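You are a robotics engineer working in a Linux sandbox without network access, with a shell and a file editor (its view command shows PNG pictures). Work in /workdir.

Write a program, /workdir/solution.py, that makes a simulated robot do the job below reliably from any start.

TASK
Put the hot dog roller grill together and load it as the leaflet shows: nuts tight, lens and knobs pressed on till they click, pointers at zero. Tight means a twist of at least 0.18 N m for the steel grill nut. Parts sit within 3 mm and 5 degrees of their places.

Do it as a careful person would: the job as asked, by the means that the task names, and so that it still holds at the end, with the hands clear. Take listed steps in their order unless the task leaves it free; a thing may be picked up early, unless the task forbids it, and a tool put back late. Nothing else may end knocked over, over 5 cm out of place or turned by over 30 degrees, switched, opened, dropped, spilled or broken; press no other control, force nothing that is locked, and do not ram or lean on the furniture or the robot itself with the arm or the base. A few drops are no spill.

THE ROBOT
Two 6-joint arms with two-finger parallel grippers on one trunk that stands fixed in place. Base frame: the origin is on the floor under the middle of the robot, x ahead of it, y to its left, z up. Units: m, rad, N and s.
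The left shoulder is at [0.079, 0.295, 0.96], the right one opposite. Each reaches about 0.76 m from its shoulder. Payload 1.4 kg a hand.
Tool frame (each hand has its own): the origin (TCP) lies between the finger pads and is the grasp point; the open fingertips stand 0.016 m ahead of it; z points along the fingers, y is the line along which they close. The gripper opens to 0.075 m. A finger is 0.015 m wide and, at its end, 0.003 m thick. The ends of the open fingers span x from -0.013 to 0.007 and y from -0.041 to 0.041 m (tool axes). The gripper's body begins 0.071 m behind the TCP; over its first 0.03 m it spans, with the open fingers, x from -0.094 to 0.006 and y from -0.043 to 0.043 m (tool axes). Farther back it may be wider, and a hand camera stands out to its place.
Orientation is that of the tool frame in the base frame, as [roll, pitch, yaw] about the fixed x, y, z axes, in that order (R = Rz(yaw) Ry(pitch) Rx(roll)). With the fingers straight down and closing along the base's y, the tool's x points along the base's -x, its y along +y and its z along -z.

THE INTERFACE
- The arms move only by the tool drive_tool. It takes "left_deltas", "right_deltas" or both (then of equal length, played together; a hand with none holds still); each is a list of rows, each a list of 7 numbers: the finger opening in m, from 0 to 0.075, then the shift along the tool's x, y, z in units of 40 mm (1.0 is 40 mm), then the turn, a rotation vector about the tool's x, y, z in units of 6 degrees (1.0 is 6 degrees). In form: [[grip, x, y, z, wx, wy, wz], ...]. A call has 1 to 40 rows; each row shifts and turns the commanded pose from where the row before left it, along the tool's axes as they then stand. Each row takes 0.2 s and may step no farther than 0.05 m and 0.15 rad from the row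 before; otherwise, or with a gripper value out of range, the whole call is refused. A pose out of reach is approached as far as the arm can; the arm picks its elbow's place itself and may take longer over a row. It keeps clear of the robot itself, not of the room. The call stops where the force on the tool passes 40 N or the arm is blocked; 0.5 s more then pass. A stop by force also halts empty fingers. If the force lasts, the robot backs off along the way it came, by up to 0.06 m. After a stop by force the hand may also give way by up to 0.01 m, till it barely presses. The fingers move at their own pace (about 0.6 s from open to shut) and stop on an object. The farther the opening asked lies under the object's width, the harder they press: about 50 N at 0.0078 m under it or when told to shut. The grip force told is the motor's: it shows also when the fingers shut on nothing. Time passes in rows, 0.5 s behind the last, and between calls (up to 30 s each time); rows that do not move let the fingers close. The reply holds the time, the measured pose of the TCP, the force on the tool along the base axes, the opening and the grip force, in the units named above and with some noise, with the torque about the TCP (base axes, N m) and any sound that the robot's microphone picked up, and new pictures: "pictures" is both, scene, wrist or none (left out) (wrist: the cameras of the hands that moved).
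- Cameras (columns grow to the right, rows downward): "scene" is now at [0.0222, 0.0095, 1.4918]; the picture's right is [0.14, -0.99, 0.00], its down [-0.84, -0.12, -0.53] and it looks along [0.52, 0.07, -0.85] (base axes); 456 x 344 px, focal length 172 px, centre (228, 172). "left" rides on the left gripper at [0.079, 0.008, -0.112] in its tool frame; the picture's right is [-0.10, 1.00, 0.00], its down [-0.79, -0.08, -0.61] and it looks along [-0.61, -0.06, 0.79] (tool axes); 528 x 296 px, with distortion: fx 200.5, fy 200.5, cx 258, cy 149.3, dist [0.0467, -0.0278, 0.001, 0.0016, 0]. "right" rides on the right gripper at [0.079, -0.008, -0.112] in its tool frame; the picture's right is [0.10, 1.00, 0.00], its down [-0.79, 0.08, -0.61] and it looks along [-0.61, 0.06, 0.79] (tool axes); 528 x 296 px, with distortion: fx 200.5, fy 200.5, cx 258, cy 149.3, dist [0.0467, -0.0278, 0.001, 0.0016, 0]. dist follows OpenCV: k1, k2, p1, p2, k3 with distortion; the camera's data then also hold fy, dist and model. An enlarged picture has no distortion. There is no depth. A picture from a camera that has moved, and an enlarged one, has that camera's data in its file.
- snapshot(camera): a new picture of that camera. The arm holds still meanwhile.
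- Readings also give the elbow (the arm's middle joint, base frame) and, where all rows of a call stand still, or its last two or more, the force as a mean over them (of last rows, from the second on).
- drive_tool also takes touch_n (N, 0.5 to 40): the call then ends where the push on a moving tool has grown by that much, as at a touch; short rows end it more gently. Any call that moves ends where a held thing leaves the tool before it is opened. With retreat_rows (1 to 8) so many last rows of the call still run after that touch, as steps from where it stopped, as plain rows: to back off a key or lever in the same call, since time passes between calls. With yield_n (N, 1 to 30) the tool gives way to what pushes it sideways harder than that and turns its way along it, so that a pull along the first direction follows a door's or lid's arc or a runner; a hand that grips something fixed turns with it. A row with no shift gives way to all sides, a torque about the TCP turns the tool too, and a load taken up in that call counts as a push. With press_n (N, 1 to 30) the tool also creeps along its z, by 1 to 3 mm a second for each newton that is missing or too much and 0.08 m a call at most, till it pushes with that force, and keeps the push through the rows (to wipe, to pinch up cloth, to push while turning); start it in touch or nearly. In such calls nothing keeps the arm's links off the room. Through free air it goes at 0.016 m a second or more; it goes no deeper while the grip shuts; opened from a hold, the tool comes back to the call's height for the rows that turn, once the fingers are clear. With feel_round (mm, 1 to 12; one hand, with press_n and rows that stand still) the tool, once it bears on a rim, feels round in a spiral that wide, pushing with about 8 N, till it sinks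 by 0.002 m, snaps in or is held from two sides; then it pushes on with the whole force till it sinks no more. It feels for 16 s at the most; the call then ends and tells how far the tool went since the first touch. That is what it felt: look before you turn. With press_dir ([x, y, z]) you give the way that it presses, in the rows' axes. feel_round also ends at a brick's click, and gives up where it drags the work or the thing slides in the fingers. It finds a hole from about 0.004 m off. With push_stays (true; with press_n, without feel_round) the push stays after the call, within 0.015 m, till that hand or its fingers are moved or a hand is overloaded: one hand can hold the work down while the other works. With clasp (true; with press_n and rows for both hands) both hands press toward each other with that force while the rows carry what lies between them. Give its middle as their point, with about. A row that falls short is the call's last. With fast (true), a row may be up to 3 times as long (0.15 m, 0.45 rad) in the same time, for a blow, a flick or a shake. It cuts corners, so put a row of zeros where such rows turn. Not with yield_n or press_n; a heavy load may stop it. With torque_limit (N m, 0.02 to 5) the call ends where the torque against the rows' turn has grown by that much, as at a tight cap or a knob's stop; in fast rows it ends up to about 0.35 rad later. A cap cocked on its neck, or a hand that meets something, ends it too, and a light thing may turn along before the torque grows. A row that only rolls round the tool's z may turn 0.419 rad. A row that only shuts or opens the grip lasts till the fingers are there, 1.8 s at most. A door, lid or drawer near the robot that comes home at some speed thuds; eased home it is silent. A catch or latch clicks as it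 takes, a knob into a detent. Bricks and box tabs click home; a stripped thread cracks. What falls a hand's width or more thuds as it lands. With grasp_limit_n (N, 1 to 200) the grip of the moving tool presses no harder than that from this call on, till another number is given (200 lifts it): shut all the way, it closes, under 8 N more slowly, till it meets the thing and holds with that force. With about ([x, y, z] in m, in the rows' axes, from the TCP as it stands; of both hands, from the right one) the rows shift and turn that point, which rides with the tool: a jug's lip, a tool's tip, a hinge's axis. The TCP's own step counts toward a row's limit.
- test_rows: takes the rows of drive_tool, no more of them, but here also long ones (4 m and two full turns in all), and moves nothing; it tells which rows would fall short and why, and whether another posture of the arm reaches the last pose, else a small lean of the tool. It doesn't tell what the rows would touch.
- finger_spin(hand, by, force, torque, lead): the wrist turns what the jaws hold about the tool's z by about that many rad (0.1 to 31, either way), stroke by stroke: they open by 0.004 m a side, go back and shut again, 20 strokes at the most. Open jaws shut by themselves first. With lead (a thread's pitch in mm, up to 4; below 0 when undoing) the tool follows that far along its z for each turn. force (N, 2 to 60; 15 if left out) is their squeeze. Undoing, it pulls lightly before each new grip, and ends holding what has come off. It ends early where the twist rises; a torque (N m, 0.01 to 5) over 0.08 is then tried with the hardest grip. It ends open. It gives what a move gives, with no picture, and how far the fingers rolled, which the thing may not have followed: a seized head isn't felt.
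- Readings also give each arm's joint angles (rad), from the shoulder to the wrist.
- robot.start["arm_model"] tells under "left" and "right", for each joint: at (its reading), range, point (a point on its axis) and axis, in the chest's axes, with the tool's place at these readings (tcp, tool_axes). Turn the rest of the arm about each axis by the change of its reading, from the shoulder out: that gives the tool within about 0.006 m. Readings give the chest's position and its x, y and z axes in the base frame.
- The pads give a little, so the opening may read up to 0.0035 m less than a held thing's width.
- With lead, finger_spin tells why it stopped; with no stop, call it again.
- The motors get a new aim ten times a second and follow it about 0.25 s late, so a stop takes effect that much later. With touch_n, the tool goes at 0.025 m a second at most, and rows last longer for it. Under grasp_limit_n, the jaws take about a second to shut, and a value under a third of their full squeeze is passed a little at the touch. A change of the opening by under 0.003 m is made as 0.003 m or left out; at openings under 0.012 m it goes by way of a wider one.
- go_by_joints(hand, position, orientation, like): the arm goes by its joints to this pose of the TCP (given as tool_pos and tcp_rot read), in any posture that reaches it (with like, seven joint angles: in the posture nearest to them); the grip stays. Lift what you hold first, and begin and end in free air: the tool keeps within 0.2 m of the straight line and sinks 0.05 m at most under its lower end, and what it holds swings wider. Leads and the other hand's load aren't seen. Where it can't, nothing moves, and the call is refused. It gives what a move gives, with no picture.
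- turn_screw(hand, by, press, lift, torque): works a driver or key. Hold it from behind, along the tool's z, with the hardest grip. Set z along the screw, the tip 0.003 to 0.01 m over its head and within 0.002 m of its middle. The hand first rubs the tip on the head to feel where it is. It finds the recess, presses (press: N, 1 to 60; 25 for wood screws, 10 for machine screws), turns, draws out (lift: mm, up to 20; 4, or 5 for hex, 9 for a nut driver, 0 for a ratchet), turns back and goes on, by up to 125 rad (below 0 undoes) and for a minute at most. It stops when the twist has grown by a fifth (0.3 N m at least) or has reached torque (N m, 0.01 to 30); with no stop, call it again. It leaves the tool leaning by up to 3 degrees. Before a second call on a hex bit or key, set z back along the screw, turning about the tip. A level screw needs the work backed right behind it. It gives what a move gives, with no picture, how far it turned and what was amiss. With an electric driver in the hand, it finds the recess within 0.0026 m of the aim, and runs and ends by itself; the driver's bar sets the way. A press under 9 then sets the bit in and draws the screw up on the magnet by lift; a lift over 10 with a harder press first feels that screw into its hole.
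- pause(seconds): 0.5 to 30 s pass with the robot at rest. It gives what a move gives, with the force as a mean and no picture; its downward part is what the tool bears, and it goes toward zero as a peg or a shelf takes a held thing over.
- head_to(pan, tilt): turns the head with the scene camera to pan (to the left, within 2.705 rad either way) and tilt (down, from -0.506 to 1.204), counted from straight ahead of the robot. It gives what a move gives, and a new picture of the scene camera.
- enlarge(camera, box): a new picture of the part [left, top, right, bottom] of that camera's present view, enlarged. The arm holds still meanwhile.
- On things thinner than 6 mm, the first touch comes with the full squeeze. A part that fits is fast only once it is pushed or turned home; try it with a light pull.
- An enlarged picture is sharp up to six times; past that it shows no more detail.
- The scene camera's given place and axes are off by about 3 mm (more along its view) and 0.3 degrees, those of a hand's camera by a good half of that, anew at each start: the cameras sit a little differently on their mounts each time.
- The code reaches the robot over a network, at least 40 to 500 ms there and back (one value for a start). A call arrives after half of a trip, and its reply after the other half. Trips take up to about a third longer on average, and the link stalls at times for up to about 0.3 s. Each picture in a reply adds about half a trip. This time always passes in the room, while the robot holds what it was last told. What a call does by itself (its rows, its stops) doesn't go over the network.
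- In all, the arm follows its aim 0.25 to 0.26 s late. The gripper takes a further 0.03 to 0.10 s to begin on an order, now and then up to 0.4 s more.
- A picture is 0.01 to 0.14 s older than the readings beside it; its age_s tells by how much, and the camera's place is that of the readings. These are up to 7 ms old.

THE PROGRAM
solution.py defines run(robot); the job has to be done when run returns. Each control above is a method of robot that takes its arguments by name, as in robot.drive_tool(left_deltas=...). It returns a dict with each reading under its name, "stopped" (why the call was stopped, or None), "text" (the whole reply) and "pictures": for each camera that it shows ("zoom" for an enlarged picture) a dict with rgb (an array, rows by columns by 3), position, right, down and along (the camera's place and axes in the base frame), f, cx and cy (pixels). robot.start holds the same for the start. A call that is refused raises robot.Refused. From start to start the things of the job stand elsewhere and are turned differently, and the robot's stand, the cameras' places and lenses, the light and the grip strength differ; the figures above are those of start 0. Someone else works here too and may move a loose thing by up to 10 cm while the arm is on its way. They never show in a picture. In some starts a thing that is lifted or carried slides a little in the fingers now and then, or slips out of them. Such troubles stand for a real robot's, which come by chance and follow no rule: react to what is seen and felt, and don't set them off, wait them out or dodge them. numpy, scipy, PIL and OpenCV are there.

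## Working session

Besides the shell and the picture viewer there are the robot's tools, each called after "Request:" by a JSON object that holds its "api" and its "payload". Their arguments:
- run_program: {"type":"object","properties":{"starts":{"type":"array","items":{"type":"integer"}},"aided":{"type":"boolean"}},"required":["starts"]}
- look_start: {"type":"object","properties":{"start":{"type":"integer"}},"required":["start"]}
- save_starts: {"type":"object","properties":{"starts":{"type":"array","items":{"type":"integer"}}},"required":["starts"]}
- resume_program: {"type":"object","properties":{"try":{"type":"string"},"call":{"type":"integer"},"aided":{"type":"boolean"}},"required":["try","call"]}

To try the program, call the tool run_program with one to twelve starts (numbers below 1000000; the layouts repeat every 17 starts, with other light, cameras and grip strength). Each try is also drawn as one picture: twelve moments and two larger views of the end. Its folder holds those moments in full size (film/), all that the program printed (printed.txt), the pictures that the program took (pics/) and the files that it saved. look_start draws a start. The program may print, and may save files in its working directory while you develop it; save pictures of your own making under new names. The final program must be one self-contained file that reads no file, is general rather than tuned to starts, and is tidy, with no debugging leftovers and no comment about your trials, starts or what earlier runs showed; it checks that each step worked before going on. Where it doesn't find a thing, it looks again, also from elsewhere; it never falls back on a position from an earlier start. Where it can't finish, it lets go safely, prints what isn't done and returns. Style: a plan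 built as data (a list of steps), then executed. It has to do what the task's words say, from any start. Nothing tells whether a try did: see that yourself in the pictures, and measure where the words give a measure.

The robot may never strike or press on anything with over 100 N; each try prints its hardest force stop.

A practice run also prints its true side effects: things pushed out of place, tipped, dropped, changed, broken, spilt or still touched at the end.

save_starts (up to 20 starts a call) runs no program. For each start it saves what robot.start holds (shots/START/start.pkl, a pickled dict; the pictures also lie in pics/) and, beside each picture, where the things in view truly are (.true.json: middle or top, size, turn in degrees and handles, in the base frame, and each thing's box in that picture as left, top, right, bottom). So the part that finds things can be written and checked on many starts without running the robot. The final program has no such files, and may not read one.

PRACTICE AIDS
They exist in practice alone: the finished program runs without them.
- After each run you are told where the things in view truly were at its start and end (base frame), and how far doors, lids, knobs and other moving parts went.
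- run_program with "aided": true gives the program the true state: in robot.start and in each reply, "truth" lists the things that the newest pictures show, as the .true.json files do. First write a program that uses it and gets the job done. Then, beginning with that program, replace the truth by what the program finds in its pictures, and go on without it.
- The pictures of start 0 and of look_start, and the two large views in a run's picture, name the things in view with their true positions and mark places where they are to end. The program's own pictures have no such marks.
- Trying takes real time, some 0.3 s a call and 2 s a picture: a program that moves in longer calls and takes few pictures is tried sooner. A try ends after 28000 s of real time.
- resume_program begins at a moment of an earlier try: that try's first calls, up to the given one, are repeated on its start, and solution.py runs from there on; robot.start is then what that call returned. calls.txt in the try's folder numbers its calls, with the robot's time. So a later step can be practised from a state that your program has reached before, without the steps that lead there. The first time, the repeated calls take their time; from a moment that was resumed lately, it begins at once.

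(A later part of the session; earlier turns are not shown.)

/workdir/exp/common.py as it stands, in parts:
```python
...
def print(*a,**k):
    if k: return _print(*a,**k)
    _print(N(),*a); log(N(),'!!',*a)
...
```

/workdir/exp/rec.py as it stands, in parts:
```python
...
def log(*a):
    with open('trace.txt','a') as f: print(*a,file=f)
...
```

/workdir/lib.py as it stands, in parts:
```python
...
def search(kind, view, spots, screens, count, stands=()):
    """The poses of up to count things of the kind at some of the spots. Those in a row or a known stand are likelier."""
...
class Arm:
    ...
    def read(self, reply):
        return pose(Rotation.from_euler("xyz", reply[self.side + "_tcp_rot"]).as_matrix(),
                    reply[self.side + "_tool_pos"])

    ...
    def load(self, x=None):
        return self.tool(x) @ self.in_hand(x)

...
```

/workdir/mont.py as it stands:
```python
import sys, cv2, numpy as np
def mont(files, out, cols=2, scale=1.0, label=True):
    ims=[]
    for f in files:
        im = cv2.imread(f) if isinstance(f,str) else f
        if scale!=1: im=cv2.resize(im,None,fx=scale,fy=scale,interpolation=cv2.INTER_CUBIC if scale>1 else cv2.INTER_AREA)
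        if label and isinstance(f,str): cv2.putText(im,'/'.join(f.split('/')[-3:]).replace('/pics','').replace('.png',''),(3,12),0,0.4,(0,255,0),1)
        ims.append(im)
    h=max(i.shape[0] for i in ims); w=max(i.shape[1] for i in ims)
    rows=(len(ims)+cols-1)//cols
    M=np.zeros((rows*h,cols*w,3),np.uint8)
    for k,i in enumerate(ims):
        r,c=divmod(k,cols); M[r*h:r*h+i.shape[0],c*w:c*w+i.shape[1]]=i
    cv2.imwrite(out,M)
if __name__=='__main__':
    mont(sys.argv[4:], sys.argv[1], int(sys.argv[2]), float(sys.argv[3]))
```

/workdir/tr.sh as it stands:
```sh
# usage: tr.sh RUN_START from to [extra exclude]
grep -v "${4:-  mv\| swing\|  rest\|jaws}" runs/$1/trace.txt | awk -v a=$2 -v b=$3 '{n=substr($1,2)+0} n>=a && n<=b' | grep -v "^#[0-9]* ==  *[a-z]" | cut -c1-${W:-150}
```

```bash
cd /workdir && ls runs/034_start81 | grep -v '^o_\|^p_\|^chk_' | head -60; ls runs/034_start81/o_00[0-4]*; python3 mont.py v/a.png 2 0.8 runs/034_start81/o_0026_pan.jpg runs/034_start81/o_0032_pan.jpg runs/034_start81/z_*_end.jpg; W=220 sh tr.sh 034_start81 20 110
```

```text
calls.txt
film
film.png
first.pkl
log.pkl
pics
printed.txt
solution.py
state_1189_lens.pkl
state_1233_left_knob.pkl
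state_1278_right_knob.pkl
state_1352_splash_guard.pkl
state_15_drip_pan.pkl
state_1988_end.pkl
state_253_roller_1.pkl
state_299_roller_2.pkl
state_323_roller_3.pkl
state_350_roller_4.pkl
state_380_roller_5.pkl
state_407_left_axle_cover.pkl
state_439_right_axle_cover.pkl
state_667_left_nut.pkl
state_815_right_nut.pkl
trace.txt
z_1989_end.jpg
runs/034_start81/o_0017_fingers.jpg
runs/034_start81/o_0018_grill.jpg
runs/034_start81/o_0019_grill.jpg
runs/034_start81/o_0021_grill.jpg
runs/034_start81/o_0023_grill.jpg
runs/034_start81/o_0026_pan.jpg
runs/034_start81/o_0032_pan.jpg
runs/034_start81/o_0048_pan.jpg
#21 SEE r grill ok share 0.70 n 742 off [1.6 3.2 -1.4 0.2 0.1 0.0] sd [0.16 0.09 0.11 0.06 0.07 0.06] tool [-1.9 -2.5 1.4 -0.2 -0.1 0.0] 0.8s
#23 SEE r grill ok share 0.76 n 575 off [0.8 -0.2 1.0 0.1 -0.1 0.1] sd [0.11 0.21 0.19 0.09 0.08 0.04] tool [-0.6 0.7 -0.8 -0.1 0.0 -0.1] 0.1s
#23 >> relay drip pan right->right cost 12.1 tip 0 -> 0 tilts 45 45 to [154.6 -360.3 0.0] yaw -14.9
#23 >> pick drip pan right cost 5.0 hold [-22 -64 23] tilt 45 lean 8 [184.6 -330.2 0.3] yaw 148.3
#23 >> take_hold drip pan right
#26 SEE r pan ok share 0.47 n 262 off [-5.2 -7.7 0.3 -0.6 -0.1 0.1] sd [0.46 0.25 0.30 0.22 0.19 0.14] tool [3.7 5.3 -0.6 0.5 0.0 0.1] 0.4s
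#32 SEE r pan FAIL share 0.36 n 284 off [0.8 -1.0 3.2 4.2 7.8 1.9] sd [0.68 0.59 0.14 0.09 0.11 0.53] tool [0.0 0.0 0.0 0.0 0.0 0.0] 0.5s
#32 SEE r pan FAIL share 0.36 n 282 off [-3.3 1.5 3.9 4.1 7.8 2.1] sd [0.68 0.59 0.14 0.09 0.10 0.50] tool [0.0 0.0 0.0 0.0 0.0 0.0] 0.3s
#32 SEE r pan FAIL share 0.37 n 238 off [20.8 -12.5 -3.8 3.3 5.7 1.8] sd [1.29 0.72 0.27 0.13 0.12 0.45] tool [0.0 0.0 0.0 0.0 0.0 0.0] 0.3s
#32 !! drip pan: the drip pan doesn't show in the fingers as it should
#32 >> recover drip pan
#37 OVER share 0.75 n 995 off [-0.2 -0.0 0.1 -0.0 0.0 0.0]
#37 !! drip pan: the drip pan can't be brought to its place as it is held
#37 >> recover None
#43 OVER share 0.75 n 994 off [-0.2 -0.0 0.1 -0.0 0.0 0.0]
#43 >> lay_aside 
#47  REALIGN r False False [7.9 1.7 8.9 0.2 -2.2 0.0] -> [7.9 1.6 8.9 0.2 -2.2 0.0] 2.6s
#48 SEE r pan FAIL share 0.32 n 286 off [1.0 1.5 0.6 3.6 6.3 1.3] sd [0.76 0.57 0.18 0.15 0.07 0.41] tool [0.0 0.0 0.0 0.0 0.0 0.0] 0.4s
#48 SEE r pan FAIL share 0.30 n 286 off [2.8 -1.5 0.1 3.6 6.3 1.2] sd [1.09 0.85 0.23 0.18 0.09 0.72] tool [0.0 0.0 0.0 0.0 0.0 0.0] 0.3s
#48 SEE r pan FAIL share 0.33 n 246 off [18.5 -11.4 -3.5 3.3 6.0 0.5] sd [1.85 1.08 0.36 0.20 0.13 0.94] tool [0.0 0.0 0.0 0.0 0.0 0.0] 0.3s
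#66 << lower True [183.4 -331.2 1.2] yaw -31.5
#73 >> relay drip pan right->right cost 11.7 tip 0 -> 0 tilts 45 45 to [153.4 -346.3 0.0] yaw -14.9
#73 >> pick drip pan right cost 4.6 hold [-22 -64 23] tilt 45 lean 8 [183.4 -331.2 0.3] yaw -31.6
#73 >> take_hold drip pan right
#75 SEE r pan ok share 0.47 n 265 off [-0.5 0.4 0.0 0.1 0.1 0.9] sd [0.41 0.20 0.29 0.20 0.17 0.14] tool [0.1 -0.2 -0.0 -0.1 -0.0 -0.0] 0.4s
#81 SEE r pan FAIL share 0.37 n 282 off [0.5 -0.8 3.7 4.5 7.9 1.9] sd [0.67 0.58 0.15 0.09 0.11 0.53] tool [0.0 0.0 0.0 0.0 0.0 0.0] 0.4s
#81 SEE r pan FAIL share 0.36 n 282 off [0.1 -0.6 3.7 4.6 7.9 1.9] sd [0.67 0.61 0.16 0.09 0.11 0.54] tool [0.0 0.0 0.0 0.0 0.0 0.0] 0.3s
#81 SEE r pan FAIL share 0.38 n 245 off [17.0 -8.3 -11.7 7.1 11.7 1.7] sd [1.23 0.76 0.34 0.15 0.17 0.67] tool [0.0 0.0 0.0 0.0 0.0 0.0] 0.3s
#81 !! drip pan: the drip pan doesn't show in the fingers as it should
#81 >> recover drip pan
#86 OVER share 0.75 n 994 off [-0.2 -0.0 0.1 -0.0 0.0 0.0]
#86 !! drip pan: the drip pan can't be brought to its place as it is held
#86 >> recover None
#92 OVER share 0.75 n 992 off [-0.1 -0.0 0.1 -0.0 0.0 0.0]
#92 >> lay_aside 
#96  REALIGN r False False [7.4 2.4 9.3 0.1 -2.1 0.2] -> [7.3 2.2 9.3 0.1 -2.1 0.2] 2.7s
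#97 SEE r pan FAIL share 0.30 n 288 off [0.8 -0.3 1.3 4.2 6.3 1.1] sd [0.88 0.81 0.20 0.18 0.09 0.66] tool [0.0 0.0 0.0 0.0 0.0 0.0] 0.4s
#97 SEE r pan FAIL share 0.30 n 288 off [3.4 -2.2 0.6 4.1 6.2 0.8] sd [1.12 0.82 0.22 0.19 0.11 0.74] tool [0.0 0.0 0.0 0.0 0.0 0.0] 0.3s
#97 SEE r pan FAIL share 0.35 n 237 off [20.1 -12.3 -2.7 4.1 6.1 0.4] sd [1.79 0.96 0.33 0.20 0.13 0.95] tool [0.0 0.0 0.0 0.0 0.0 0.0] 0.3s
```

View /workdir/v/a.png

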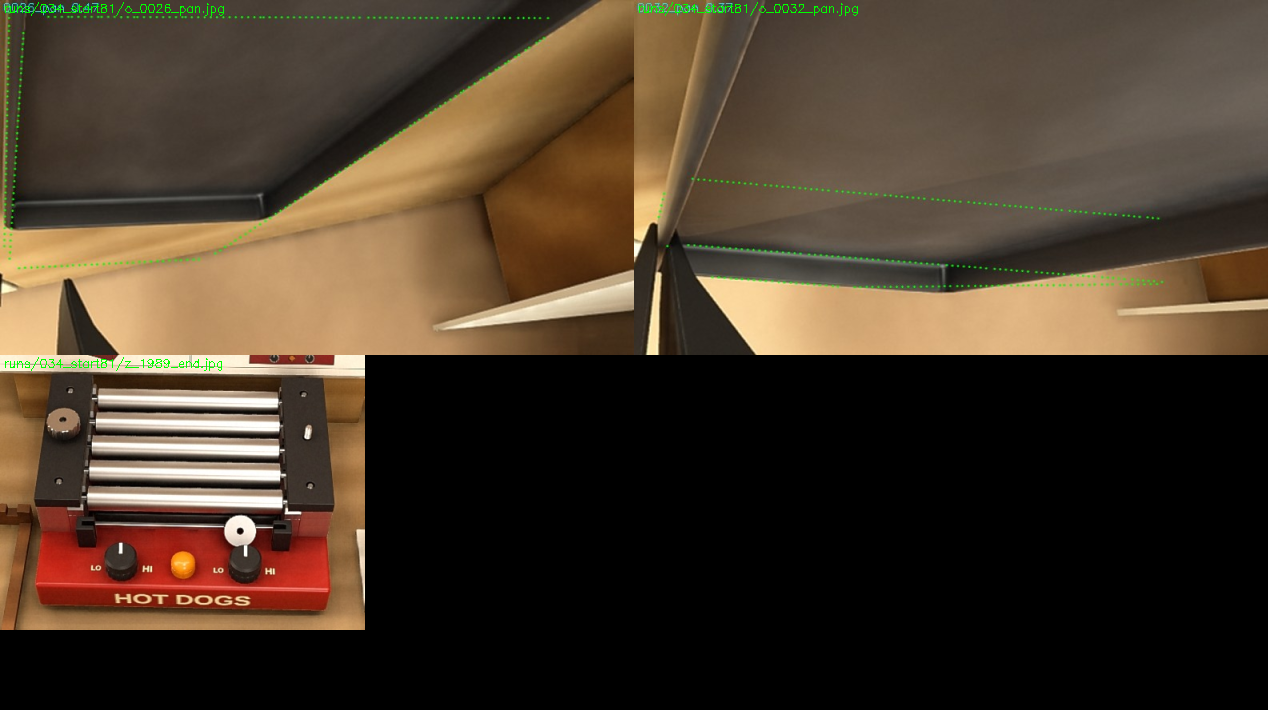

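```bash
cd /workdir && ls shots | tr '\n' ' '; python3 - <<'E'
import json,glob
for f in glob.glob('shots/13/*scene*.true.json')+glob.glob('shots/13/pics/*scene*.true.json'):
    d=json.load(open(f))
    for t in (d if isinstance(d,list) else d.get('things',d)):
        s=str(t)
        if 'pan' in s or 'grill' in s[:40]: print(s[:300])
E
cat st.py | head -30; W=200 sh tr.sh 034_start81 0 20; W=200 sh tr.sh 034_start81 150 255 | cut -c1-170
```

```text
0 1 10 11 12 13 14 15 16 2 3 4 5 6 7 8 9 {'name': 'roller grill', 'centre': [0.562, 0.017, 0.795], 'size': [0.264, 0.215, 0.111], 'yaw': -90.0, 'tilt': 0, 'foot_top_z': [0.74, 0.851], 'box': [195, 140, 249, 182]}
{'name': 'black drip pan', 'centre': [0.746, -0.313, 0.748], 'size': [0.172, 0.13, 0.016], 'yaw': -32.0, 'tilt': 0, 'foot_top_z': [0.74, 0.756], 'box': [262, 126, 293, 153]}
{'name': 'grill roller', 'centre': [0.463, 0.388, 0.76], 'size': [0.206, 0.022, 0.022], 'yaw': -1.0, 'tilt': 11, 'foot_top_z': [0.747, 0.773], 'box': [141, 164, 154, 200]}
{'name': 'grill roller', 'centre': [0.462, 0.338, 0.76], 'size': [0.206, 0.022, 0.022], 'yaw': -1.0, 'tilt': 11, 'foot_top_z': [0.747, 0.773], 'box': [151, 164, 164, 200]}
{'name': 'grill roller', 'centre': [0.461, 0.288, 0.76], 'size': [0.206, 0.022, 0.022], 'yaw': -1.0, 'tilt': 11, 'foot_top_z': [0.747, 0.773], 'box': [162, 164, 173, 200]}
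{'name': 'grill roller', 'centre': [0.461, 0.238, 0.76], 'size': [0.206, 0.022, 0.022], 'yaw': -1.0, 'tilt': 11, 'foot_top_z': [0.747, 0.773], 'box': [173, 164, 183, 200]}
{'name': 'grill roller', 'centre': [0.46, 0.186, 0.76], 'size': [0.206, 0.022, 0.022], 'yaw': -1.0, 'tilt': 11, 'foot_top_z': [0.747, 0.773], 'box': [184, 164, 193, 200]}
{'name': 'steel grill nut', 'centre': [0.403, 0.126, 0.749], 'size': [0.03, 0.03, 0.018], 'yaw': 2.0, 'tilt': 0, 'foot_top_z': [0.74, 0.758], 'box': [197, 188, 203, 195]}
{'name': 'grill knob', 'centre': [0.413, 0.018, 0.751], 'size': [0.03, 0.03, 0.022], 'yaw': -39.0, 'tilt': 0, 'foot_top_z': [0.74, 0.762], 'box': [219, 186, 226, 193]}
from fallfit import *
def setup(run,n):
    d=f'/workdir/runs/{run}'; st=pickle.load(open(glob.glob(d+f'/state_{n}_*.pkl')[0],'rb')); out=[]
    for side,dd in zip(SIDES,st['arms']):
        a=Arm(types.SimpleNamespace(start=pickle.load(open(d+'/first.pkl','rb'))),side); dd.pop('held'); a.__dict__.update(dd); out.append(a)
    return scene_of(st),out
def home_of(sc,step): return shifted(sc.grill@at(*np.multiply(step.place[:3],MM))@turn(EZ,step.place[3]*DEG),step.drop*MM*EZ)
STEP={s.name:s for s in make_plan()}
#15   pointing 51.1
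#15   pointing 3.0
#15 !! [1, 4, 2, 5, 2, 2, 1, 1]
#15 == [1, 4, 2, 5, 2, 2, 1, 1]
#15 == STEP drip pan t 15 cpu 18
#17 SEE r fingers ok share 0.85 n 126 off [-2.1 -1.8 0.9 -0.1 -0.2 -0.0] sd [0.18 0.14 0.22 0.14 0.20 0.28] tool [-0.0 -0.0 -0.0 -0.0 0.0 -0.0] 0.0s
#18 SEE r grill ok share 0.70 n 426 off [-5.1 -8.4 -10.6 -0.6 3.0 -2.5] sd [0.40 0.31 0.44 0.19 0.17 0.13] tool [-6.1 1.2 5.0 0.6 -2.9 2.5] 0.8s
#19 SEE r grill ok share 0.74 n 821 off [-0.1 -0.2 0.1 -0.0 0.0 0.0] sd [0.15 0.11 0.15 0.07 0.06 0.05] tool [0.0 0.1 -0.1 0.0 -0.0 -0.0] 0.1s
#167 << lower True [181.5 -329.7 0.1] yaw -30.4
#173 >> relay drip pan right->right cost 11.9 tip 0 -> 0 tilts 40 40 to [151.5 -344.7 0.0] yaw -14.9
#173 >> pick drip pan right cost 4.9 hold [-36 -64 23] tilt 40 lean 8 [181.5 -329.7 0.3] yaw -30.5
#173 >> take_hold drip pan right
#176 SEE r pan FAIL share 0.37 n 294 off [-0.2 0.3 0.1 -0.1 0.0 0.5] sd [0.48 0.24 0.31 0.20 0.19 0.16] tool [0.0 0.0 0.0 0.0 0.0 0.0] 0.4s
#176 !! drip pan: the drip pan isn't where it was
#176 >> recover drip pan
#184 OVER share 0.75 n 992 off [-0.2 -0.0 0.1 -0.0 0.0 0.0]
#184 >> find_again drip pan [181.5 -329.7 0.3] yaw -30.5
#186 << sight drip pan [120.9 -297.6 0.2] yaw 149.6
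#186 >> relay drip pan right->right cost 9.1 tip 0 -> 0 tilts 40 40 to [105.9 -312.6 0.0] yaw 0.1
#186 >> pick drip pan right cost 3.0 hold [-21 -64 23] tilt 40 lean 0 [120.9 -297.6 0.2] yaw 149.6
#186 >> take_hold drip pan right
#188 SEE r pan ok share 0.80 n 291 off [2.8 -0.4 -0.3 -0.6 0.3 -0.3] sd [0.19 0.08 0.16 0.10 0.10 0.09] tool [0.0 0.3 -0.0 0.3 -0.1 -0.0] 0.5s
#194 SEE r pan ok share 0.75 n 305 off [0.9 -1.5 -0.9 -0.4 0.1 -0.5] sd [0.26 0.13 0.16 0.10 0.07 0.14] tool [-0.1 -0.1 -0.0 -0.0 0.0 -0.0] 0.5s
#196  REALIGN r False False [12.4 0.1 15.7 0.2 -3.1 0.1] -> [12.0 -0.2 15.5 0.2 -3.1 0.1] 1.0s
#197 SEE r pan ok share 0.81 n 304 off [-0.2 -0.1 -0.3 -0.2 0.2 -0.0] sd [0.16 0.17 0.14 0.08 0.07 0.11] tool [-0.0 -0.0 0.0 -0.0 0.0 0.0] 0.4s
#205 << lower True [105.6 -312.6 -0.1] yaw 0.0
#208 >> pick drip pan right cost 5.3 hold [21 -64 23] tilt 40 lean 0 [105.6 -312.6 0.0] yaw 0.1
#208 >> take_hold drip pan right
#210 SEE r pan ok share 0.92 n 147 off [-0.2 -0.4 1.0 0.1 -0.2 0.5] sd [0.40 0.14 0.23 0.24 0.07 0.14] tool [-0.6 0.0 -1.0 -0.0 0.2 0.0] 0.0s
#216 SEE r pan ok share 0.89 n 291 off [-0.1 1.0 0.5 0.5 0.0 0.3] sd [0.15 0.15 0.12 0.10 0.06 0.13] tool [0.0 0.1 0.0 0.0 0.0 -0.0] 0.5s
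#220  REALIGN r False False [5.3 6.0 7.8 1.3 -1.9 0.6] -> [5.3 5.9 7.8 1.3 -1.9 0.6] 2.7s
#221 SEE r pan ok share 0.81 n 254 off [0.1 0.9 -0.6 -0.2 0.0 -0.1] sd [0.13 0.17 0.13 0.09 0.08 0.11] tool [0.0 -0.0 -0.0 -0.0 -0.0 -0.0] 0.5s
#221 SEE r grill ok share 0.65 n 154 off [-0.2 2.3 1.5 0.3 -0.0 0.2] sd [0.12 0.53 0.20 0.14 0.13 0.11] tool [0.1 -1.4 -1.3 -0.3 0.0 -0.2] 0.3s
#226 SEE r pan ok share 0.85 n 254 off [0.1 0.0 -0.1 -0.0 -0.0 -0.1] sd [0.12 0.15 0.11 0.07 0.07 0.10] tool [0.0 -0.0 -0.0 0.0 -0.0 -0.0] 0.4s
#226 SEE r grill ok share 0.72 n 285 off [-0.6 0.2 0.3 0.1 0.1 -0.1] sd [0.11 0.13 0.12 0.07 0.06 0.05] tool [0.4 -0.1 -0.3 -0.1 -0.1 0.1] 0.4s
#227 OVER share 0.66 n 704 off [-0.1 -0.0 0.1 0.0 -0.1 0.0]
#227 SEE r pan ok share 0.77 n 78 off [0.5 1.5 0.5 0.3 -0.1 -0.2] sd [0.45 0.25 0.52 0.34 0.27 0.26] tool [0.0 0.0 0.0 0.0 -0.0 -0.0] 0.3s
#240 << lower True [26.1 0.6 44.6] yaw -89.7
#240 >> feel_middle 
#248 << feel_middle True [26.0 1.9 45.3] yaw -89.6
#252 SEE r grill ok share 0.67 n 639 off [-0.4 -0.1 0.0 0.0 0.1 -0.0] sd [0.09 0.09 0.07 0.04 0.04 0.03] tool [0.3 0.2 -0.1 -0.0 -0.1 0.0] 0.8s
#253 OVER share 0.71 n 664 off [-0.1 -0.0 0.2 0.0 -0.1 0.0]
#253 << check drip pan share 0.92 n 157 off [-2.1 2.2 -2.2 -0.2 -0.2 0.0] sd [0.14 0.18 0.16 0.12 0.14 0.15] [24.4 2.2 42.8] yaw -90.0
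#253 == STEP roller 1 t 420 cpu 58
```

```bash
cd /workdir && grep -H "STOPPED" runs/0[2-3]*/trace.txt | grep -i "slip\|left the\|leaves\|gone\|out of" | cut -c1-190; echo; grep -H "loose in the" runs/0[2-3]*/trace.txt | cut -c1-150; echo; grep -h "STOPPED" runs/0[2-3]*/trace.txt | sed 's/^#[0-9]* //; s/[0-9.]\+/N/g' | sort | uniq -c | sort -rn | cut -c1-200 | head
```

```text
runs/020_start22/trace.txt:#216 STOPPED stopped in row 5 (right hand): the held thing left the tool; the commanded pose is now the measured one
runs/020_start22/trace.txt:#309 STOPPED stopped in row 5 (right hand): the held thing left the tool; the commanded pose is now the measured one
runs/020_start25/trace.txt:#704 STOPPED stopped in row 8 (right hand): the held thing left the tool; the commanded pose is now the measured one
runs/020_start29/trace.txt:#37 STOPPED stopped in row 1 (right hand): the held thing left the tool; the commanded pose is now the measured one
runs/021_start34/trace.txt:#107 STOPPED stopped in row 6 (left hand): the held thing left the tool; the commanded pose is now the measured one
runs/021_start36/trace.txt:#89 STOPPED stopped in row 6 (left hand): the held thing left the tool; the commanded pose is now the measured one
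runs/021_start36/trace.txt:#372 STOPPED stopped in row 5 (left hand): the held thing left the tool; the commanded pose is now the measured one
runs/024_start52/trace.txt:#531 STOPPED stopped in row 6 (right hand): the held thing left the tool; the commanded pose is now the measured one
runs/024_start53/trace.txt:#491 STOPPED stopped in row 8 (left hand): the held thing left the tool; the commanded pose is now the measured one
runs/024_start54/trace.txt:#301 STOPPED stopped in row 5 (left hand): the held thing left the tool; the commanded pose is now the measured one
runs/027_start3/trace.txt:#36 STOPPED stopped in row 2 (right hand): the held thing left the tool; the commanded pose is now the measured one
runs/029_start10/trace.txt:#131 STOPPED stopped in row 6 (right hand): the held thing left the tool; the commanded pose is now the measured one
runs/031_start69/trace.txt:#901 STOPPED stopped in row 5 (right hand): the held thing left the tool; the commanded pose is now the measured one
runs/033_start73/trace.txt:#549 STOPPED stopped in row 5 (right hand): the held thing left the tool; the commanded pose is now the measured one
runs/033_start73/trace.txt:#655 STOPPED stopped in row 5 (right hand): the held thing left the tool; the commanded pose is now the measured one
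runs/033_start74/trace.txt:#31 STOPPED stopped in row 6 (right hand): the held thing left the tool; the commanded pose is now the measured one
runs/034_start81/trace.txt:#826 STOPPED stopped in row 13 (right hand): the held thing left the tool; the commanded pose is now the measured one

runs/020_start29/trace.txt:#36 !! drip pan: the drip pan is loose in the fingers

     23 STOPPED stopped in row N (right hand): the torque grew by the amount asked; the commanded pose is now the measured one
     22 STOPPED stopped in row N (left hand): the torque grew by the amount asked; the commanded pose is now the measured one
     12 STOPPED stopped in row N (right hand): the held thing left the tool; the commanded pose is now the measured one
      5 STOPPED stopped in row N (left hand): the held thing left the tool; the commanded pose is now the measured one
      2 STOPPED stopped in row N (right hand): the arm was blocked (arm near the robot's body); the commanded pose is now the measured one
```

```bash
cd /workdir && cat > t1.py <<'E'
import glob,re,collections,numpy as np
S=collections.defaultdict(list)
for f in sorted(glob.glob('runs/03[0-4]*/trace.txt')+glob.glob('runs/029*/trace.txt')):
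    L=open(f).read().split('\n'); want=False
    for l in L:
        if '>> take_hold' in l or '>> pull' in l: want=True
        m=re.search(r'SEE . (\w+) (ok|FAIL) share ([\d.]+) n (\d+)',l)
        if m and want and m[1] not in('grill','fingers'):
            S[m[1]].append((float(m[3]),f.split('/')[1],l.split()[0],m[2])); want=False
for k,v in S.items():
    v.sort(); a=np.array([x[0] for x in v]); print(k,len(v),np.percentile(a,[10,25,50,90]).round(2),[(x[0],x[1][:3]+'_'+x[1][9:],x[2],x[3][0]) for x in v[:9]])
E
python3 t1.py
```

```text
lens 29 [0.46 0.63 0.69 0.84] [(0.03, '030_5', '#26', 'F'), (0.26, '030_0', '#69', 'F'), (0.46, '029_5', '#106', 'F'), (0.46, '029_5', '#130', 'F'), (0.46, '029_5', '#82', 'F'), (0.47, '029_5', '#118', 'F'), (0.48, '029_5', '#94', 'F'), (0.63, '029_5', '#59', 'o'), (0.67, '034_78', '#606', 'o')]
nut 55 [0.64 0.68 0.7  0.77] [(0.03, '029_10', '#197', 'F'), (0.51, '030_5', '#263', 'o'), (0.55, '033_72', '#469', 'o'), (0.57, '029_10', '#100', 'o'), (0.62, '030_7', '#314', 'o'), (0.64, '031_57', '#345', 'o'), (0.64, '031_69', '#474', 'o'), (0.64, '034_82', '#362', 'o'), (0.66, '029_10', '#153', 'o')]
pan 21 [0.47 0.73 0.8  0.94] [(0.37, '034_81', '#176', 'F'), (0.47, '034_81', '#26', 'o'), (0.47, '034_81', '#75', 'o'), (0.48, '034_81', '#123', 'o'), (0.72, '033_70', '#60', 'o'), (0.73, '031_59', '#25', 'o'), (0.76, '033_72', '#25', 'o'), (0.78, '031_69', '#26', 'o'), (0.79, '033_70', '#26', 'o')]
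roller 66 [0.52 0.63 0.68 0.84] [(0.36, '033_72', '#152', 'o'), (0.41, '034_79', '#186', 'o'), (0.45, '031_56', '#433', 'o'), (0.46, '033_70', '#103', 'o'), (0.46, '033_70', '#160', 'o'), (0.47, '031_69', '#135', 'o'), (0.51, '031_69', '#184', 'o'), (0.53, '034_79', '#131', 'o'), (0.57, '034_81', '#325', 'o')]
cover 43 [0.72 0.76 0.81 0.89] [(0.66, '031_69', '#241', 'o'), (0.67, '033_74', '#349', 'o'), (0.7, '033_72', '#268', 'o'), (0.71, '034_79', '#263', 'o'), (0.72, '031_69', '#271', 'o'), (0.72, '034_81', '#441', 'o'), (0.74, '031_57', '#303', 'o'), (0.74, '031_59', '#249', 'o'), (0.75, '034_79', '#249', 'o')]
knob 23 [0.65 0.68 0.73 0.76] [(0.61, '031_56', '#762', 'o'), (0.64, '034_79', '#673', 'o'), (0.65, '034_78', '#699', 'o'), (0.66, '033_74', '#896', 'o'), (0.67, '031_69', '#716', 'o'), (0.68, '033_72', '#762', 'o'), (0.68, '033_73', '#464', 'o'), (0.69, '031_56', '#805', 'o'), (0.7, '031_57', '#739', 'o')]
guard 15 [0.63 0.64 0.71 0.82] [(0.51, '034_82', '#838', 'o'), (0.63, '031_56', '#845', 'o'), (0.64, '031_57', '#787', 'o'), (0.64, '031_69', '#792', 'o'), (0.65, '033_72', '#800', 'o'), (0.67, '031_59', '#736', 'o'), (0.67, '034_81', '#1525', 'o'), (0.71, '034_81', '#1831', 'o'), (0.72, '034_81', '#1354', 'o')]
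wiener 48 [0.77 0.82 0.85 0.91] [(0.52, '034_78', '#1029', 'o'), (0.75, '031_59', '#761', 'o'), (0.75, '034_79', '#830', 'o'), (0.76, '031_59', '#800', 'o'), (0.76, '034_78', '#765', 'o'), (0.77, '031_69', '#820', 'o'), (0.78, '034_79', '#863', 'o'), (0.79, '031_69', '#857', 'o'), (0.79, '033_74', '#987', 'o')]
```

```bash
cd /workdir && W=220 sh tr.sh 034_start81 815 835 xxx; python3 - <<'E'
import glob,pickle
for f in sorted(glob.glob('/workdir/runs/0[01]*/log.pkl')):
    fh=open(f,'rb')
    prev=None
    while True:
        try: n,name,k,d=pickle.load(fh)
        except Exception: break
        if d.get('stopped') and 'left the tool' in str(d['stopped']):
            s='left' if 'left hand' in d['stopped'] else 'right'
            print(f.split('/')[-2],n,d['stopped'][:34],len(k.get(s+'_deltas',[])),prev[s+'_tool_pos'],d[s+'_tool_pos'],prev[s+'_gripper_width'])
        if 'left_tool_pos' in d: prev=d
E
```

```text
#815 OVER share 0.59 n 436 off [-0.2 0.1 -0.0 0.0 -0.0 0.1]
#815 << check nut share 0.64 n 120 off [0.4 0.1 -0.3 -0.3 0.1 0.0] sd [0.64 0.33 0.51 0.57 0.50 5.00] [26.9 112.1 96.7] yaw 0.0
#815 == STEP right nut t 1450 cpu 105
#815 >> pick nut right cost 2.6 hold [-8 0 23] tilt 35 lean 0 [-159.3 108.6 -0.2] yaw 0.1
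#815 >> take_hold nut right
#817  REALIGN l True False [-0.3 1.8 -1.4 -0.6 -0.1 -0.3] -> [1.2 0.5 -0.0 -0.2 -0.4 0.1] 1.0s
#817  swing l q [-57 -17 115 80 90 0] miss [1.2 0.5 -0.0 -0.2 -0.4 0.1] t 1459
#818  swing r q [50 48 81 19 90 3] miss [0.9 1.2 -3.7 0.0 0.0 -0.0] t 1465
#819 SEE r nut ok share 0.75 n 161 off [-0.6 0.0 2.8 0.4 -0.1 -0.0] sd [0.19 0.24 0.21 0.21 0.23 0.24] tool [-0.4 -1.1 -2.6 -0.3 0.1 0.0] 0.4s
#820   mv r way [-1 1 -26] miss [-1.0 -0.4 -4.7 -0.2 0.4 -0.0] lead [0 0 0] F [0.3 0.7 -0.4] M [0.00 0.02 0.04] w 43.2
#821   mv r way [-1 -0 -25] miss [0.3 1.5 -0.7 0.2 -0.1 0.0] lead [-1 -0 -3] F [-0.1 0.0 0.1] M [0.00 0.04 0.02] w 43.2
#822   mv r way [0 1 -1] miss [-0.2 0.2 0.3 -0.0 0.0 -0.1] lead [-0 1 -4] F [2.2 1.2 -1.0] M [-0.02 0.00 -0.04] w 43.2
#823  jaws r 0.0 -> 28.4 f 59 moved [0.1 -0.2 -0.6 -0.1 -0.1 -0.1] F [-0.3 -0.4 0.9]
#824   mv r way [-0 0 35] miss [2.8 2.7 6.1 0.5 -0.5 0.0] lead [0 0 0] F [0.7 0.6 -0.6] M [0.04 0.00 -0.02] w 28.4
#825 SEE r nut ok share 0.80 n 125 off [-0.2 -0.2 -0.7 -0.1 0.2 -0.0] sd [0.23 0.29 0.15 0.21 0.22 1.51] tool [-0.0 0.0 -0.0 -0.0 0.0 -0.0] 0.4s
#826 STOPPED stopped in row 13 (right hand): the held thing left the tool; the commanded pose is now the measured one
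#826 !! right nut: stopped in row 13 (right hand): the held thing left the tool; the commanded pose is now the measured one
#826 >> recover nut
#829  REALIGN r True False [-0.8 2.2 -0.4 0.4 0.0 -0.1] -> [-0.7 2.2 -0.4 0.4 0.0 -0.1] 1.0s
#829  swing r q [-57 -17 114 80 90 -0] miss [-0.7 2.2 -0.4 0.4 0.0 -0.1] t 1485
#830 OVER share 0.64 n 467 off [0.0 0.0 -0.1 0.0 -0.1 0.0]
#830 >> find_again nut [-48.0 -49.5 140.9] yaw 22.7
#831 << sight nut none
015_start3 99 stopped in row 5 (left hand): the  5 [0.4721, 0.305, 0.7758] [0.4761, 0.3049, 0.8102] 0.021
017_start6 485 stopped in row 22 (left hand): the 22 [0.5913, 0.1229, 0.8581] [0.586, 0.1542, 0.8488] 0.0293
017_start6 612 stopped in row 20 (left hand): the 22 [0.5902, 0.1218, 0.8566] [0.5824, 0.1516, 0.8497] 0.0291
017_start6 621 stopped in row 22 (left hand): the 22 [0.5899, 0.1223, 0.8539] [0.5873, 0.1545, 0.8474] 0.0291
017_start6 1017 stopped in row 17 (right hand): th 22 [0.5941, -0.1059, 0.8634] [0.5748, -0.0962, 0.8646] 0.0293
017_start6 1074 stopped in row 21 (right hand): th 22 [0.5938, -0.106, 0.8599] [0.5726, -0.0877, 0.8523] 0.0287
017_start6 1131 stopped in row 4 (right hand): the 4 [0.5808, -0.0879, 0.8549] [0.5739, -0.0828, 0.8536] 0.0251
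017_start6 1207 stopped in row 22 (right hand): th 22 [0.5938, -0.1063, 0.8579] [0.576, -0.0822, 0.8529] 0.0293
017_start6 1208 stopped in row 1 (right hand): the 4 [0.576, -0.0822, 0.8529] [0.5751, -0.0813, 0.8529] 0.0
019_start24 771 stopped in row 4 (right hand): the 4 [0.4316, -0.2707, 0.769] [0.4332, -0.2724, 0.7701] 0.0248
019_start24 784 stopped in row 10 (right hand): th 26 [0.4296, -0.2703, 0.8011] [0.4827, -0.2203, 0.9075] 0.0184
```

```bash
cd /workdir && W=170 sh tr.sh 034_start81 439 667 | grep -v "OVER\|rest\|SEE . grill ok" | head -70
```

```text
#439 << check axle cover share 0.75 n 138 off [0.1 0.0 -0.7 0.4 0.2 0.1] sd [0.37 0.16 0.23 1.01 0.13 0.10] [26.6 112.0 84.3] yaw 0.1
#439 == STEP right axle cover t 728 cpu 82
#439 >> pull axle cover left cost 6.5 tilt 55 push 0 [192.1 372.5 0.5] yaw 95.5 way [-106 18 -0] to [100.9 397.1 0.4] yaw 70.4
#441 SEE l cover ok share 0.72 n 160 off [1.3 0.5 0.3 0.3 -0.1 -0.0] sd [0.62 0.18 0.49 0.26 0.25 0.29] tool [-0.2 -0.3 -0.2 -0.1 0.0 -0.0] 0.0s
#453 >> find_again axle cover [100.9 397.1 0.4] yaw 70.4
#455 << sight axle cover [96.8 388.5 0.3] yaw 95.0
#455 << pull [100.9 397.1 0.4] yaw 70.4
#455 >> relay axle cover left->left cost 15.8 tip 0 -> 0 tilts 45 45 to [96.8 388.5 0.0] yaw 15.1
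#455 >> pick axle cover left cost 13.3 hold [4 0 20] tilt 45 lean 0 [96.8 388.5 0.3] yaw 95.0
#455 >> take_hold axle cover left
#458 SEE l cover ok share 0.81 n 238 off [1.7 3.5 -1.1 0.3 0.2 0.1] sd [0.23 0.21 0.22 0.16 0.20 0.16] tool [0.6 -0.6 0.9 -0.1 -0.2 -0.0] 0.0s
#471 SEE l cover ok share 0.79 n 211 off [4.5 9.9 1.0 -0.0 0.5 -0.5] sd [0.16 0.11 0.09 0.09 0.12 0.13] tool [0.1 -0.0 -0.1 0.0 0.0 -0.0] 0.4s
#473  REALIGN l False False [6.6 2.5 11.2 0.3 -1.7 -0.3] -> [6.9 2.4 11.7 0.3 -1.7 -0.3] 1.0s
#474 SEE l cover ok share 0.82 n 247 off [0.3 0.0 -0.1 -0.0 -0.1 -0.0] sd [0.11 0.09 0.07 0.08 0.05 0.07] tool [0.0 -0.0 -0.0 -0.0 -0.0 0.0] 0.4s
#480 << lower True [97.7 389.1 -0.5] yaw 15.1
#483 >> pick axle cover left cost 6.7 hold [-52 0 20] tilt 45 lean 0 [97.7 389.1 0.0] yaw 15.1
#483 >> take_hold axle cover left
#485 SEE l cover ok share 0.92 n 162 off [0.5 -1.0 0.1 0.2 -0.1 -0.1] sd [0.28 0.09 0.14 0.22 0.10 0.07] tool [-0.2 0.0 -0.1 -0.0 0.0 0.0] 0.0s
#491 SEE l cover ok share 0.78 n 241 off [0.7 0.4 -0.9 0.0 0.3 0.2] sd [0.25 0.09 0.07 0.09 0.05 0.06] tool [0.0 0.0 -0.0 0.0 -0.0 0.0] 0.4s
#495 SEE l cover ok share 0.63 n 112 off [0.1 0.0 0.9 -0.0 -0.7 0.0] sd [0.61 0.09 0.19 0.10 0.12 0.07] tool [-0.0 0.0 -0.0 0.0 0.0 -0.0] 0.3s
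#504 SEE l cover ok share 0.65 n 116 off [3.3 0.0 -0.2 -0.0 -1.0 -0.0] sd [0.83 0.10 0.23 0.10 0.14 0.07] tool [0.0 -0.0 -0.0 -0.0 -0.0 0.0] 0.3s
#521 << lower False [29.7 -114.5 108.6] yaw 0.2
#524 SEE l cover ok share 0.65 n 109 off [1.0 0.0 0.0 -0.0 -0.4 -0.0] sd [0.89 0.10 0.26 0.09 0.14 0.07] tool [0.0 -0.0 0.0 -0.0 -0.0 0.0] 0.3s
#532 SEE l cover ok share 0.63 n 115 off [0.7 -0.0 -1.9 0.0 1.2 -0.0] sd [0.86 0.09 0.27 0.09 0.13 0.07] tool [-0.0 -0.0 -0.0 -0.0 -0.0 0.0] 0.3s
#545 << lower False [28.9 -113.8 106.9] yaw 0.1
#548 SEE l cover ok share 0.67 n 108 off [0.3 -0.0 0.3 0.0 -0.3 -0.0] sd [0.94 0.09 0.26 0.09 0.14 0.07] tool [-0.0 -0.0 -0.0 -0.0 -0.0 0.0] 0.3s
#556 SEE l cover ok share 0.62 n 112 off [0.0 -0.0 -0.1 0.0 0.1 -0.0] sd [0.89 0.09 0.26 0.09 0.13 0.07] tool [0.0 -0.0 -0.0 -0.0 -0.0 0.0] 0.3s
#578 << lower False [28.6 -113.3 107.2] yaw 0.2
#580 !! right axle cover: the axle cover doesn't go into its place
#580 >> recover axle cover
#586 SEE l cover ok share 0.65 n 109 off [0.1 -0.0 0.0 0.0 -0.1 -0.0] sd [0.94 0.09 0.27 0.08 0.14 0.07] tool [-0.0 -0.0 -0.0 -0.0 -0.0 0.0] 0.3s
#591 SEE l cover ok share 0.63 n 113 off [-0.3 -0.0 0.5 -0.0 -0.3 -0.0] sd [0.89 0.09 0.26 0.08 0.14 0.07] tool [0.0 -0.0 -0.0 0.0 0.0 -0.0] 0.3s
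#605 << lower False [31.3 -115.3 107.1] yaw 0.0
#608 SEE l cover ok share 0.64 n 108 off [0.3 -0.0 -0.1 0.0 -0.1 -0.0] sd [0.90 0.09 0.27 0.08 0.14 0.07] tool [-0.0 0.0 -0.0 0.0 0.0 -0.0] 0.2s
#614 SEE l cover ok share 0.62 n 112 off [-0.2 -0.0 -0.2 0.0 0.2 -0.0] sd [0.92 0.09 0.27 0.08 0.13 0.07] tool [0.0 -0.0 -0.0 0.0 0.0 -0.0] 0.3s
#629 << lower False [28.9 -114.0 106.9] yaw 0.2
#632 SEE l cover ok share 0.65 n 109 off [-0.1 0.0 1.3 -0.0 -0.9 0.0] sd [0.88 0.09 0.25 0.08 0.14 0.07] tool [0.0 -0.0 0.0 -0.0 -0.0 0.0] 0.2s
#640 SEE l cover ok share 0.62 n 118 off [-0.2 0.0 0.6 0.0 -0.4 -0.0] sd [0.80 0.08 0.24 0.07 0.13 0.06] tool [0.0 -0.0 0.0 -0.0 -0.0 0.0] 0.2s
#659 << lower True [30.3 -112.5 84.9] yaw 0.2
#667 << check axle cover share 0.77 n 153 off [-0.1 0.6 -0.8 -0.2 0.3 0.4] sd [0.34 0.12 0.20 0.33 0.11 0.10] [26.4 -111.4 84.2] yaw 0.4
#667 == STEP left nut t 1090 cpu 100
#667 >> pick nut left cost 2.2 hold [-7 0 23] tilt 30 lean 0 [-185.6 -116.5 -0.3] yaw 0.1
#667 >> take_hold nut left
```

```bash
cd /workdir && python3 mont.py v/a.png 2 0.8 runs/034_start81/o_0491_cover.jpg runs/034_start81/o_0495_cover.jpg runs/034_start81/o_0504_cover.jpg runs/034_start81/o_0532_cover.jpg runs/034_start81/o_0667_check1.jpg; grep -c "lower False" runs/03[1-4]*/trace.txt; grep -B0 "lower False" runs/03[1-4]*/trace.txt | cut -c6-100
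```

```text
runs/031_start56/trace.txt:2
runs/031_start57/trace.txt:1
runs/031_start59/trace.txt:1
runs/031_start69/trace.txt:2
runs/033_start70/trace.txt:0
runs/033_start72/trace.txt:2
runs/033_start73/trace.txt:0
runs/033_start74/trace.txt:1
runs/034_start78/trace.txt:1
runs/034_start79/trace.txt:2
runs/034_start81/trace.txt:32
runs/034_start82/trace.txt:4
031_start56/trace.txt:#515 << lower False [28.4 -112.8 94.4] yaw 0.2

031_start56/trace.txt:#871 << lower False [-57.4 0.2 72.7] yaw -90.1

031_start57/trace.txt:#56 << lower False [23.8 -1.9 48.5] yaw -90.4

031_start59/trace.txt:#677 << lower False [-84.5 53.1 56.7] yaw 0.0

031_start69/trace.txt:#496 << lower False [28.6 -109.8 109.6] yaw 10.0

031_start69/trace.txt:#759 << lower False [-86.2 -54.9 56.3] yaw -0.3

033_start72/trace.txt:#714 << lower False [-87.5 55.4 54.1] yaw 0.1

033_start72/trace.txt:#729 << lower False [-87.9 55.2 53.8] yaw -0.2

033_start74/trace.txt:#388 << lower False [28.2 -110.9 93.1] yaw 0.3

034_start78/trace.txt:#662 << lower False [-88.0 54.8 54.7] yaw -0.2

034_start79/trace.txt:#487 << lower False [27.3 -111.1 109.1] yaw 9.9

034_start79/trace.txt:#726 << lower False [-87.1 -54.5 55.3] yaw 0.0

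034_start81/trace.txt:#521 << lower False [29.7 -114.5 108.6] yaw 0.2

034_start81/trace.txt:#545 << lower False [28.9 -113.8 106.9] yaw 0.1

034_start81/trace.txt:#578 << lower False [28.6 -113.3 107.2] yaw 0.2

034_start81/trace.txt:#605 << lower False [31.3 -115.3 107.1] yaw 0.0

034_start81/trace.txt:#629 << lower False [28.9 -114.0 106.9] yaw 0.2

034_start81/trace.txt:#1307 << lower False [-85.7 -53.2 56.3] yaw 0.2

034_start81/trace.txt:#1323 << lower False [-88.3 -56.0 54.4] yaw -0.4

034_start81/trace.txt:#1394 << lower False [-60.7 -0.1 59.3] yaw 89.9

034_start81/trace.txt:#1420 << lower False [-60.1 0.6 58.8] yaw 89.9

034_start81/trace.txt:#1439 << lower False [-59.5 -1.3 61.0] yaw 90.0

034_start81/trace.txt:#1468 << lower False [-60.4 0.9 60.7] yaw 90.1

034_start81/trace.txt:#1486 << lower False [-59.9 -0.6 60.8] yaw 90.0

034_start81/trace.txt:#1506 << lower False [-60.0 0.1 60.9] yaw 90.1

034_start81/trace.txt:#1549 << lower False [-60.7 -1.8 61.5] yaw 89.9

034_start81/trace.txt:#1566 << lower False [-58.2 3.3 76.1] yaw 90.1

034_start81/trace.txt:#1579 << lower False [-57.6 -0.0 74.1] yaw 89.8

034_start81/trace.txt:#1602 << lower False [-61.0 -0.3 61.6] yaw 89.9

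034_start81/trace.txt:#1619 << lower False [-60.4 -1.6 61.5] yaw 89.9

034_start81/trace.txt:#1639 << lower False [-60.2 -0.3 61.1] yaw 89.9

034_start81/trace.txt:#1650 << lower False [-110.4 -424.0 19.6] yaw -2.4

034_start81/trace.txt:#1690 << lower False [-59.9 -0.8 60.4] yaw 89.9

034_start81/trace.txt:#1713 << lower False [-59.8 0.1 61.0] yaw 89.9

034_start81/trace.txt:#1733 << lower False [-58.0 -1.4 73.4] yaw 89.9

034_start81/trace.txt:#1765 << lower False [-60.7 -0.2 60.6] yaw 89.9

034_start81/trace.txt:#1790 << lower False [-60.3 -0.3 60.3] yaw 90.0

034_start81/trace.txt:#1812 << lower False [-60.1 -1.0 60.4] yaw 90.0

034_start81/trace.txt:#1856 << lower False [-58.8 -1.6 70.9] yaw 89.8

034_start81/trace.txt:#1878 << lower False [-61.1 -0.2 57.7] yaw 89.9

034_start81/trace.txt:#1897 << lower False [-56.9 -1.3 73.3] yaw 89.5

034_start81/trace.txt:#1920 << lower False [-61.6 -1.6 60.8] yaw 89.9

034_start81/trace.txt:#1943 << lower False [-60.8 -2.7 61.9] yaw 89.9

034_start81/trace.txt:#1965 << lower False [-56.1 4.7 74.6] yaw 90.0

034_start82/trace.txt:#40 << lower False [119.7 -332.1 3.0] yaw -15.1

034_start82/trace.txt:#742 << lower False [-87.2 55.2 55.0] yaw -0.4

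034_start82/trace.txt:#755 << lower False [-86.4 54.8 56.0] yaw -0.1

034_start82/trace.txt:#817 << lower False [-88.6 -55.6 54.4] yaw -0.1
```

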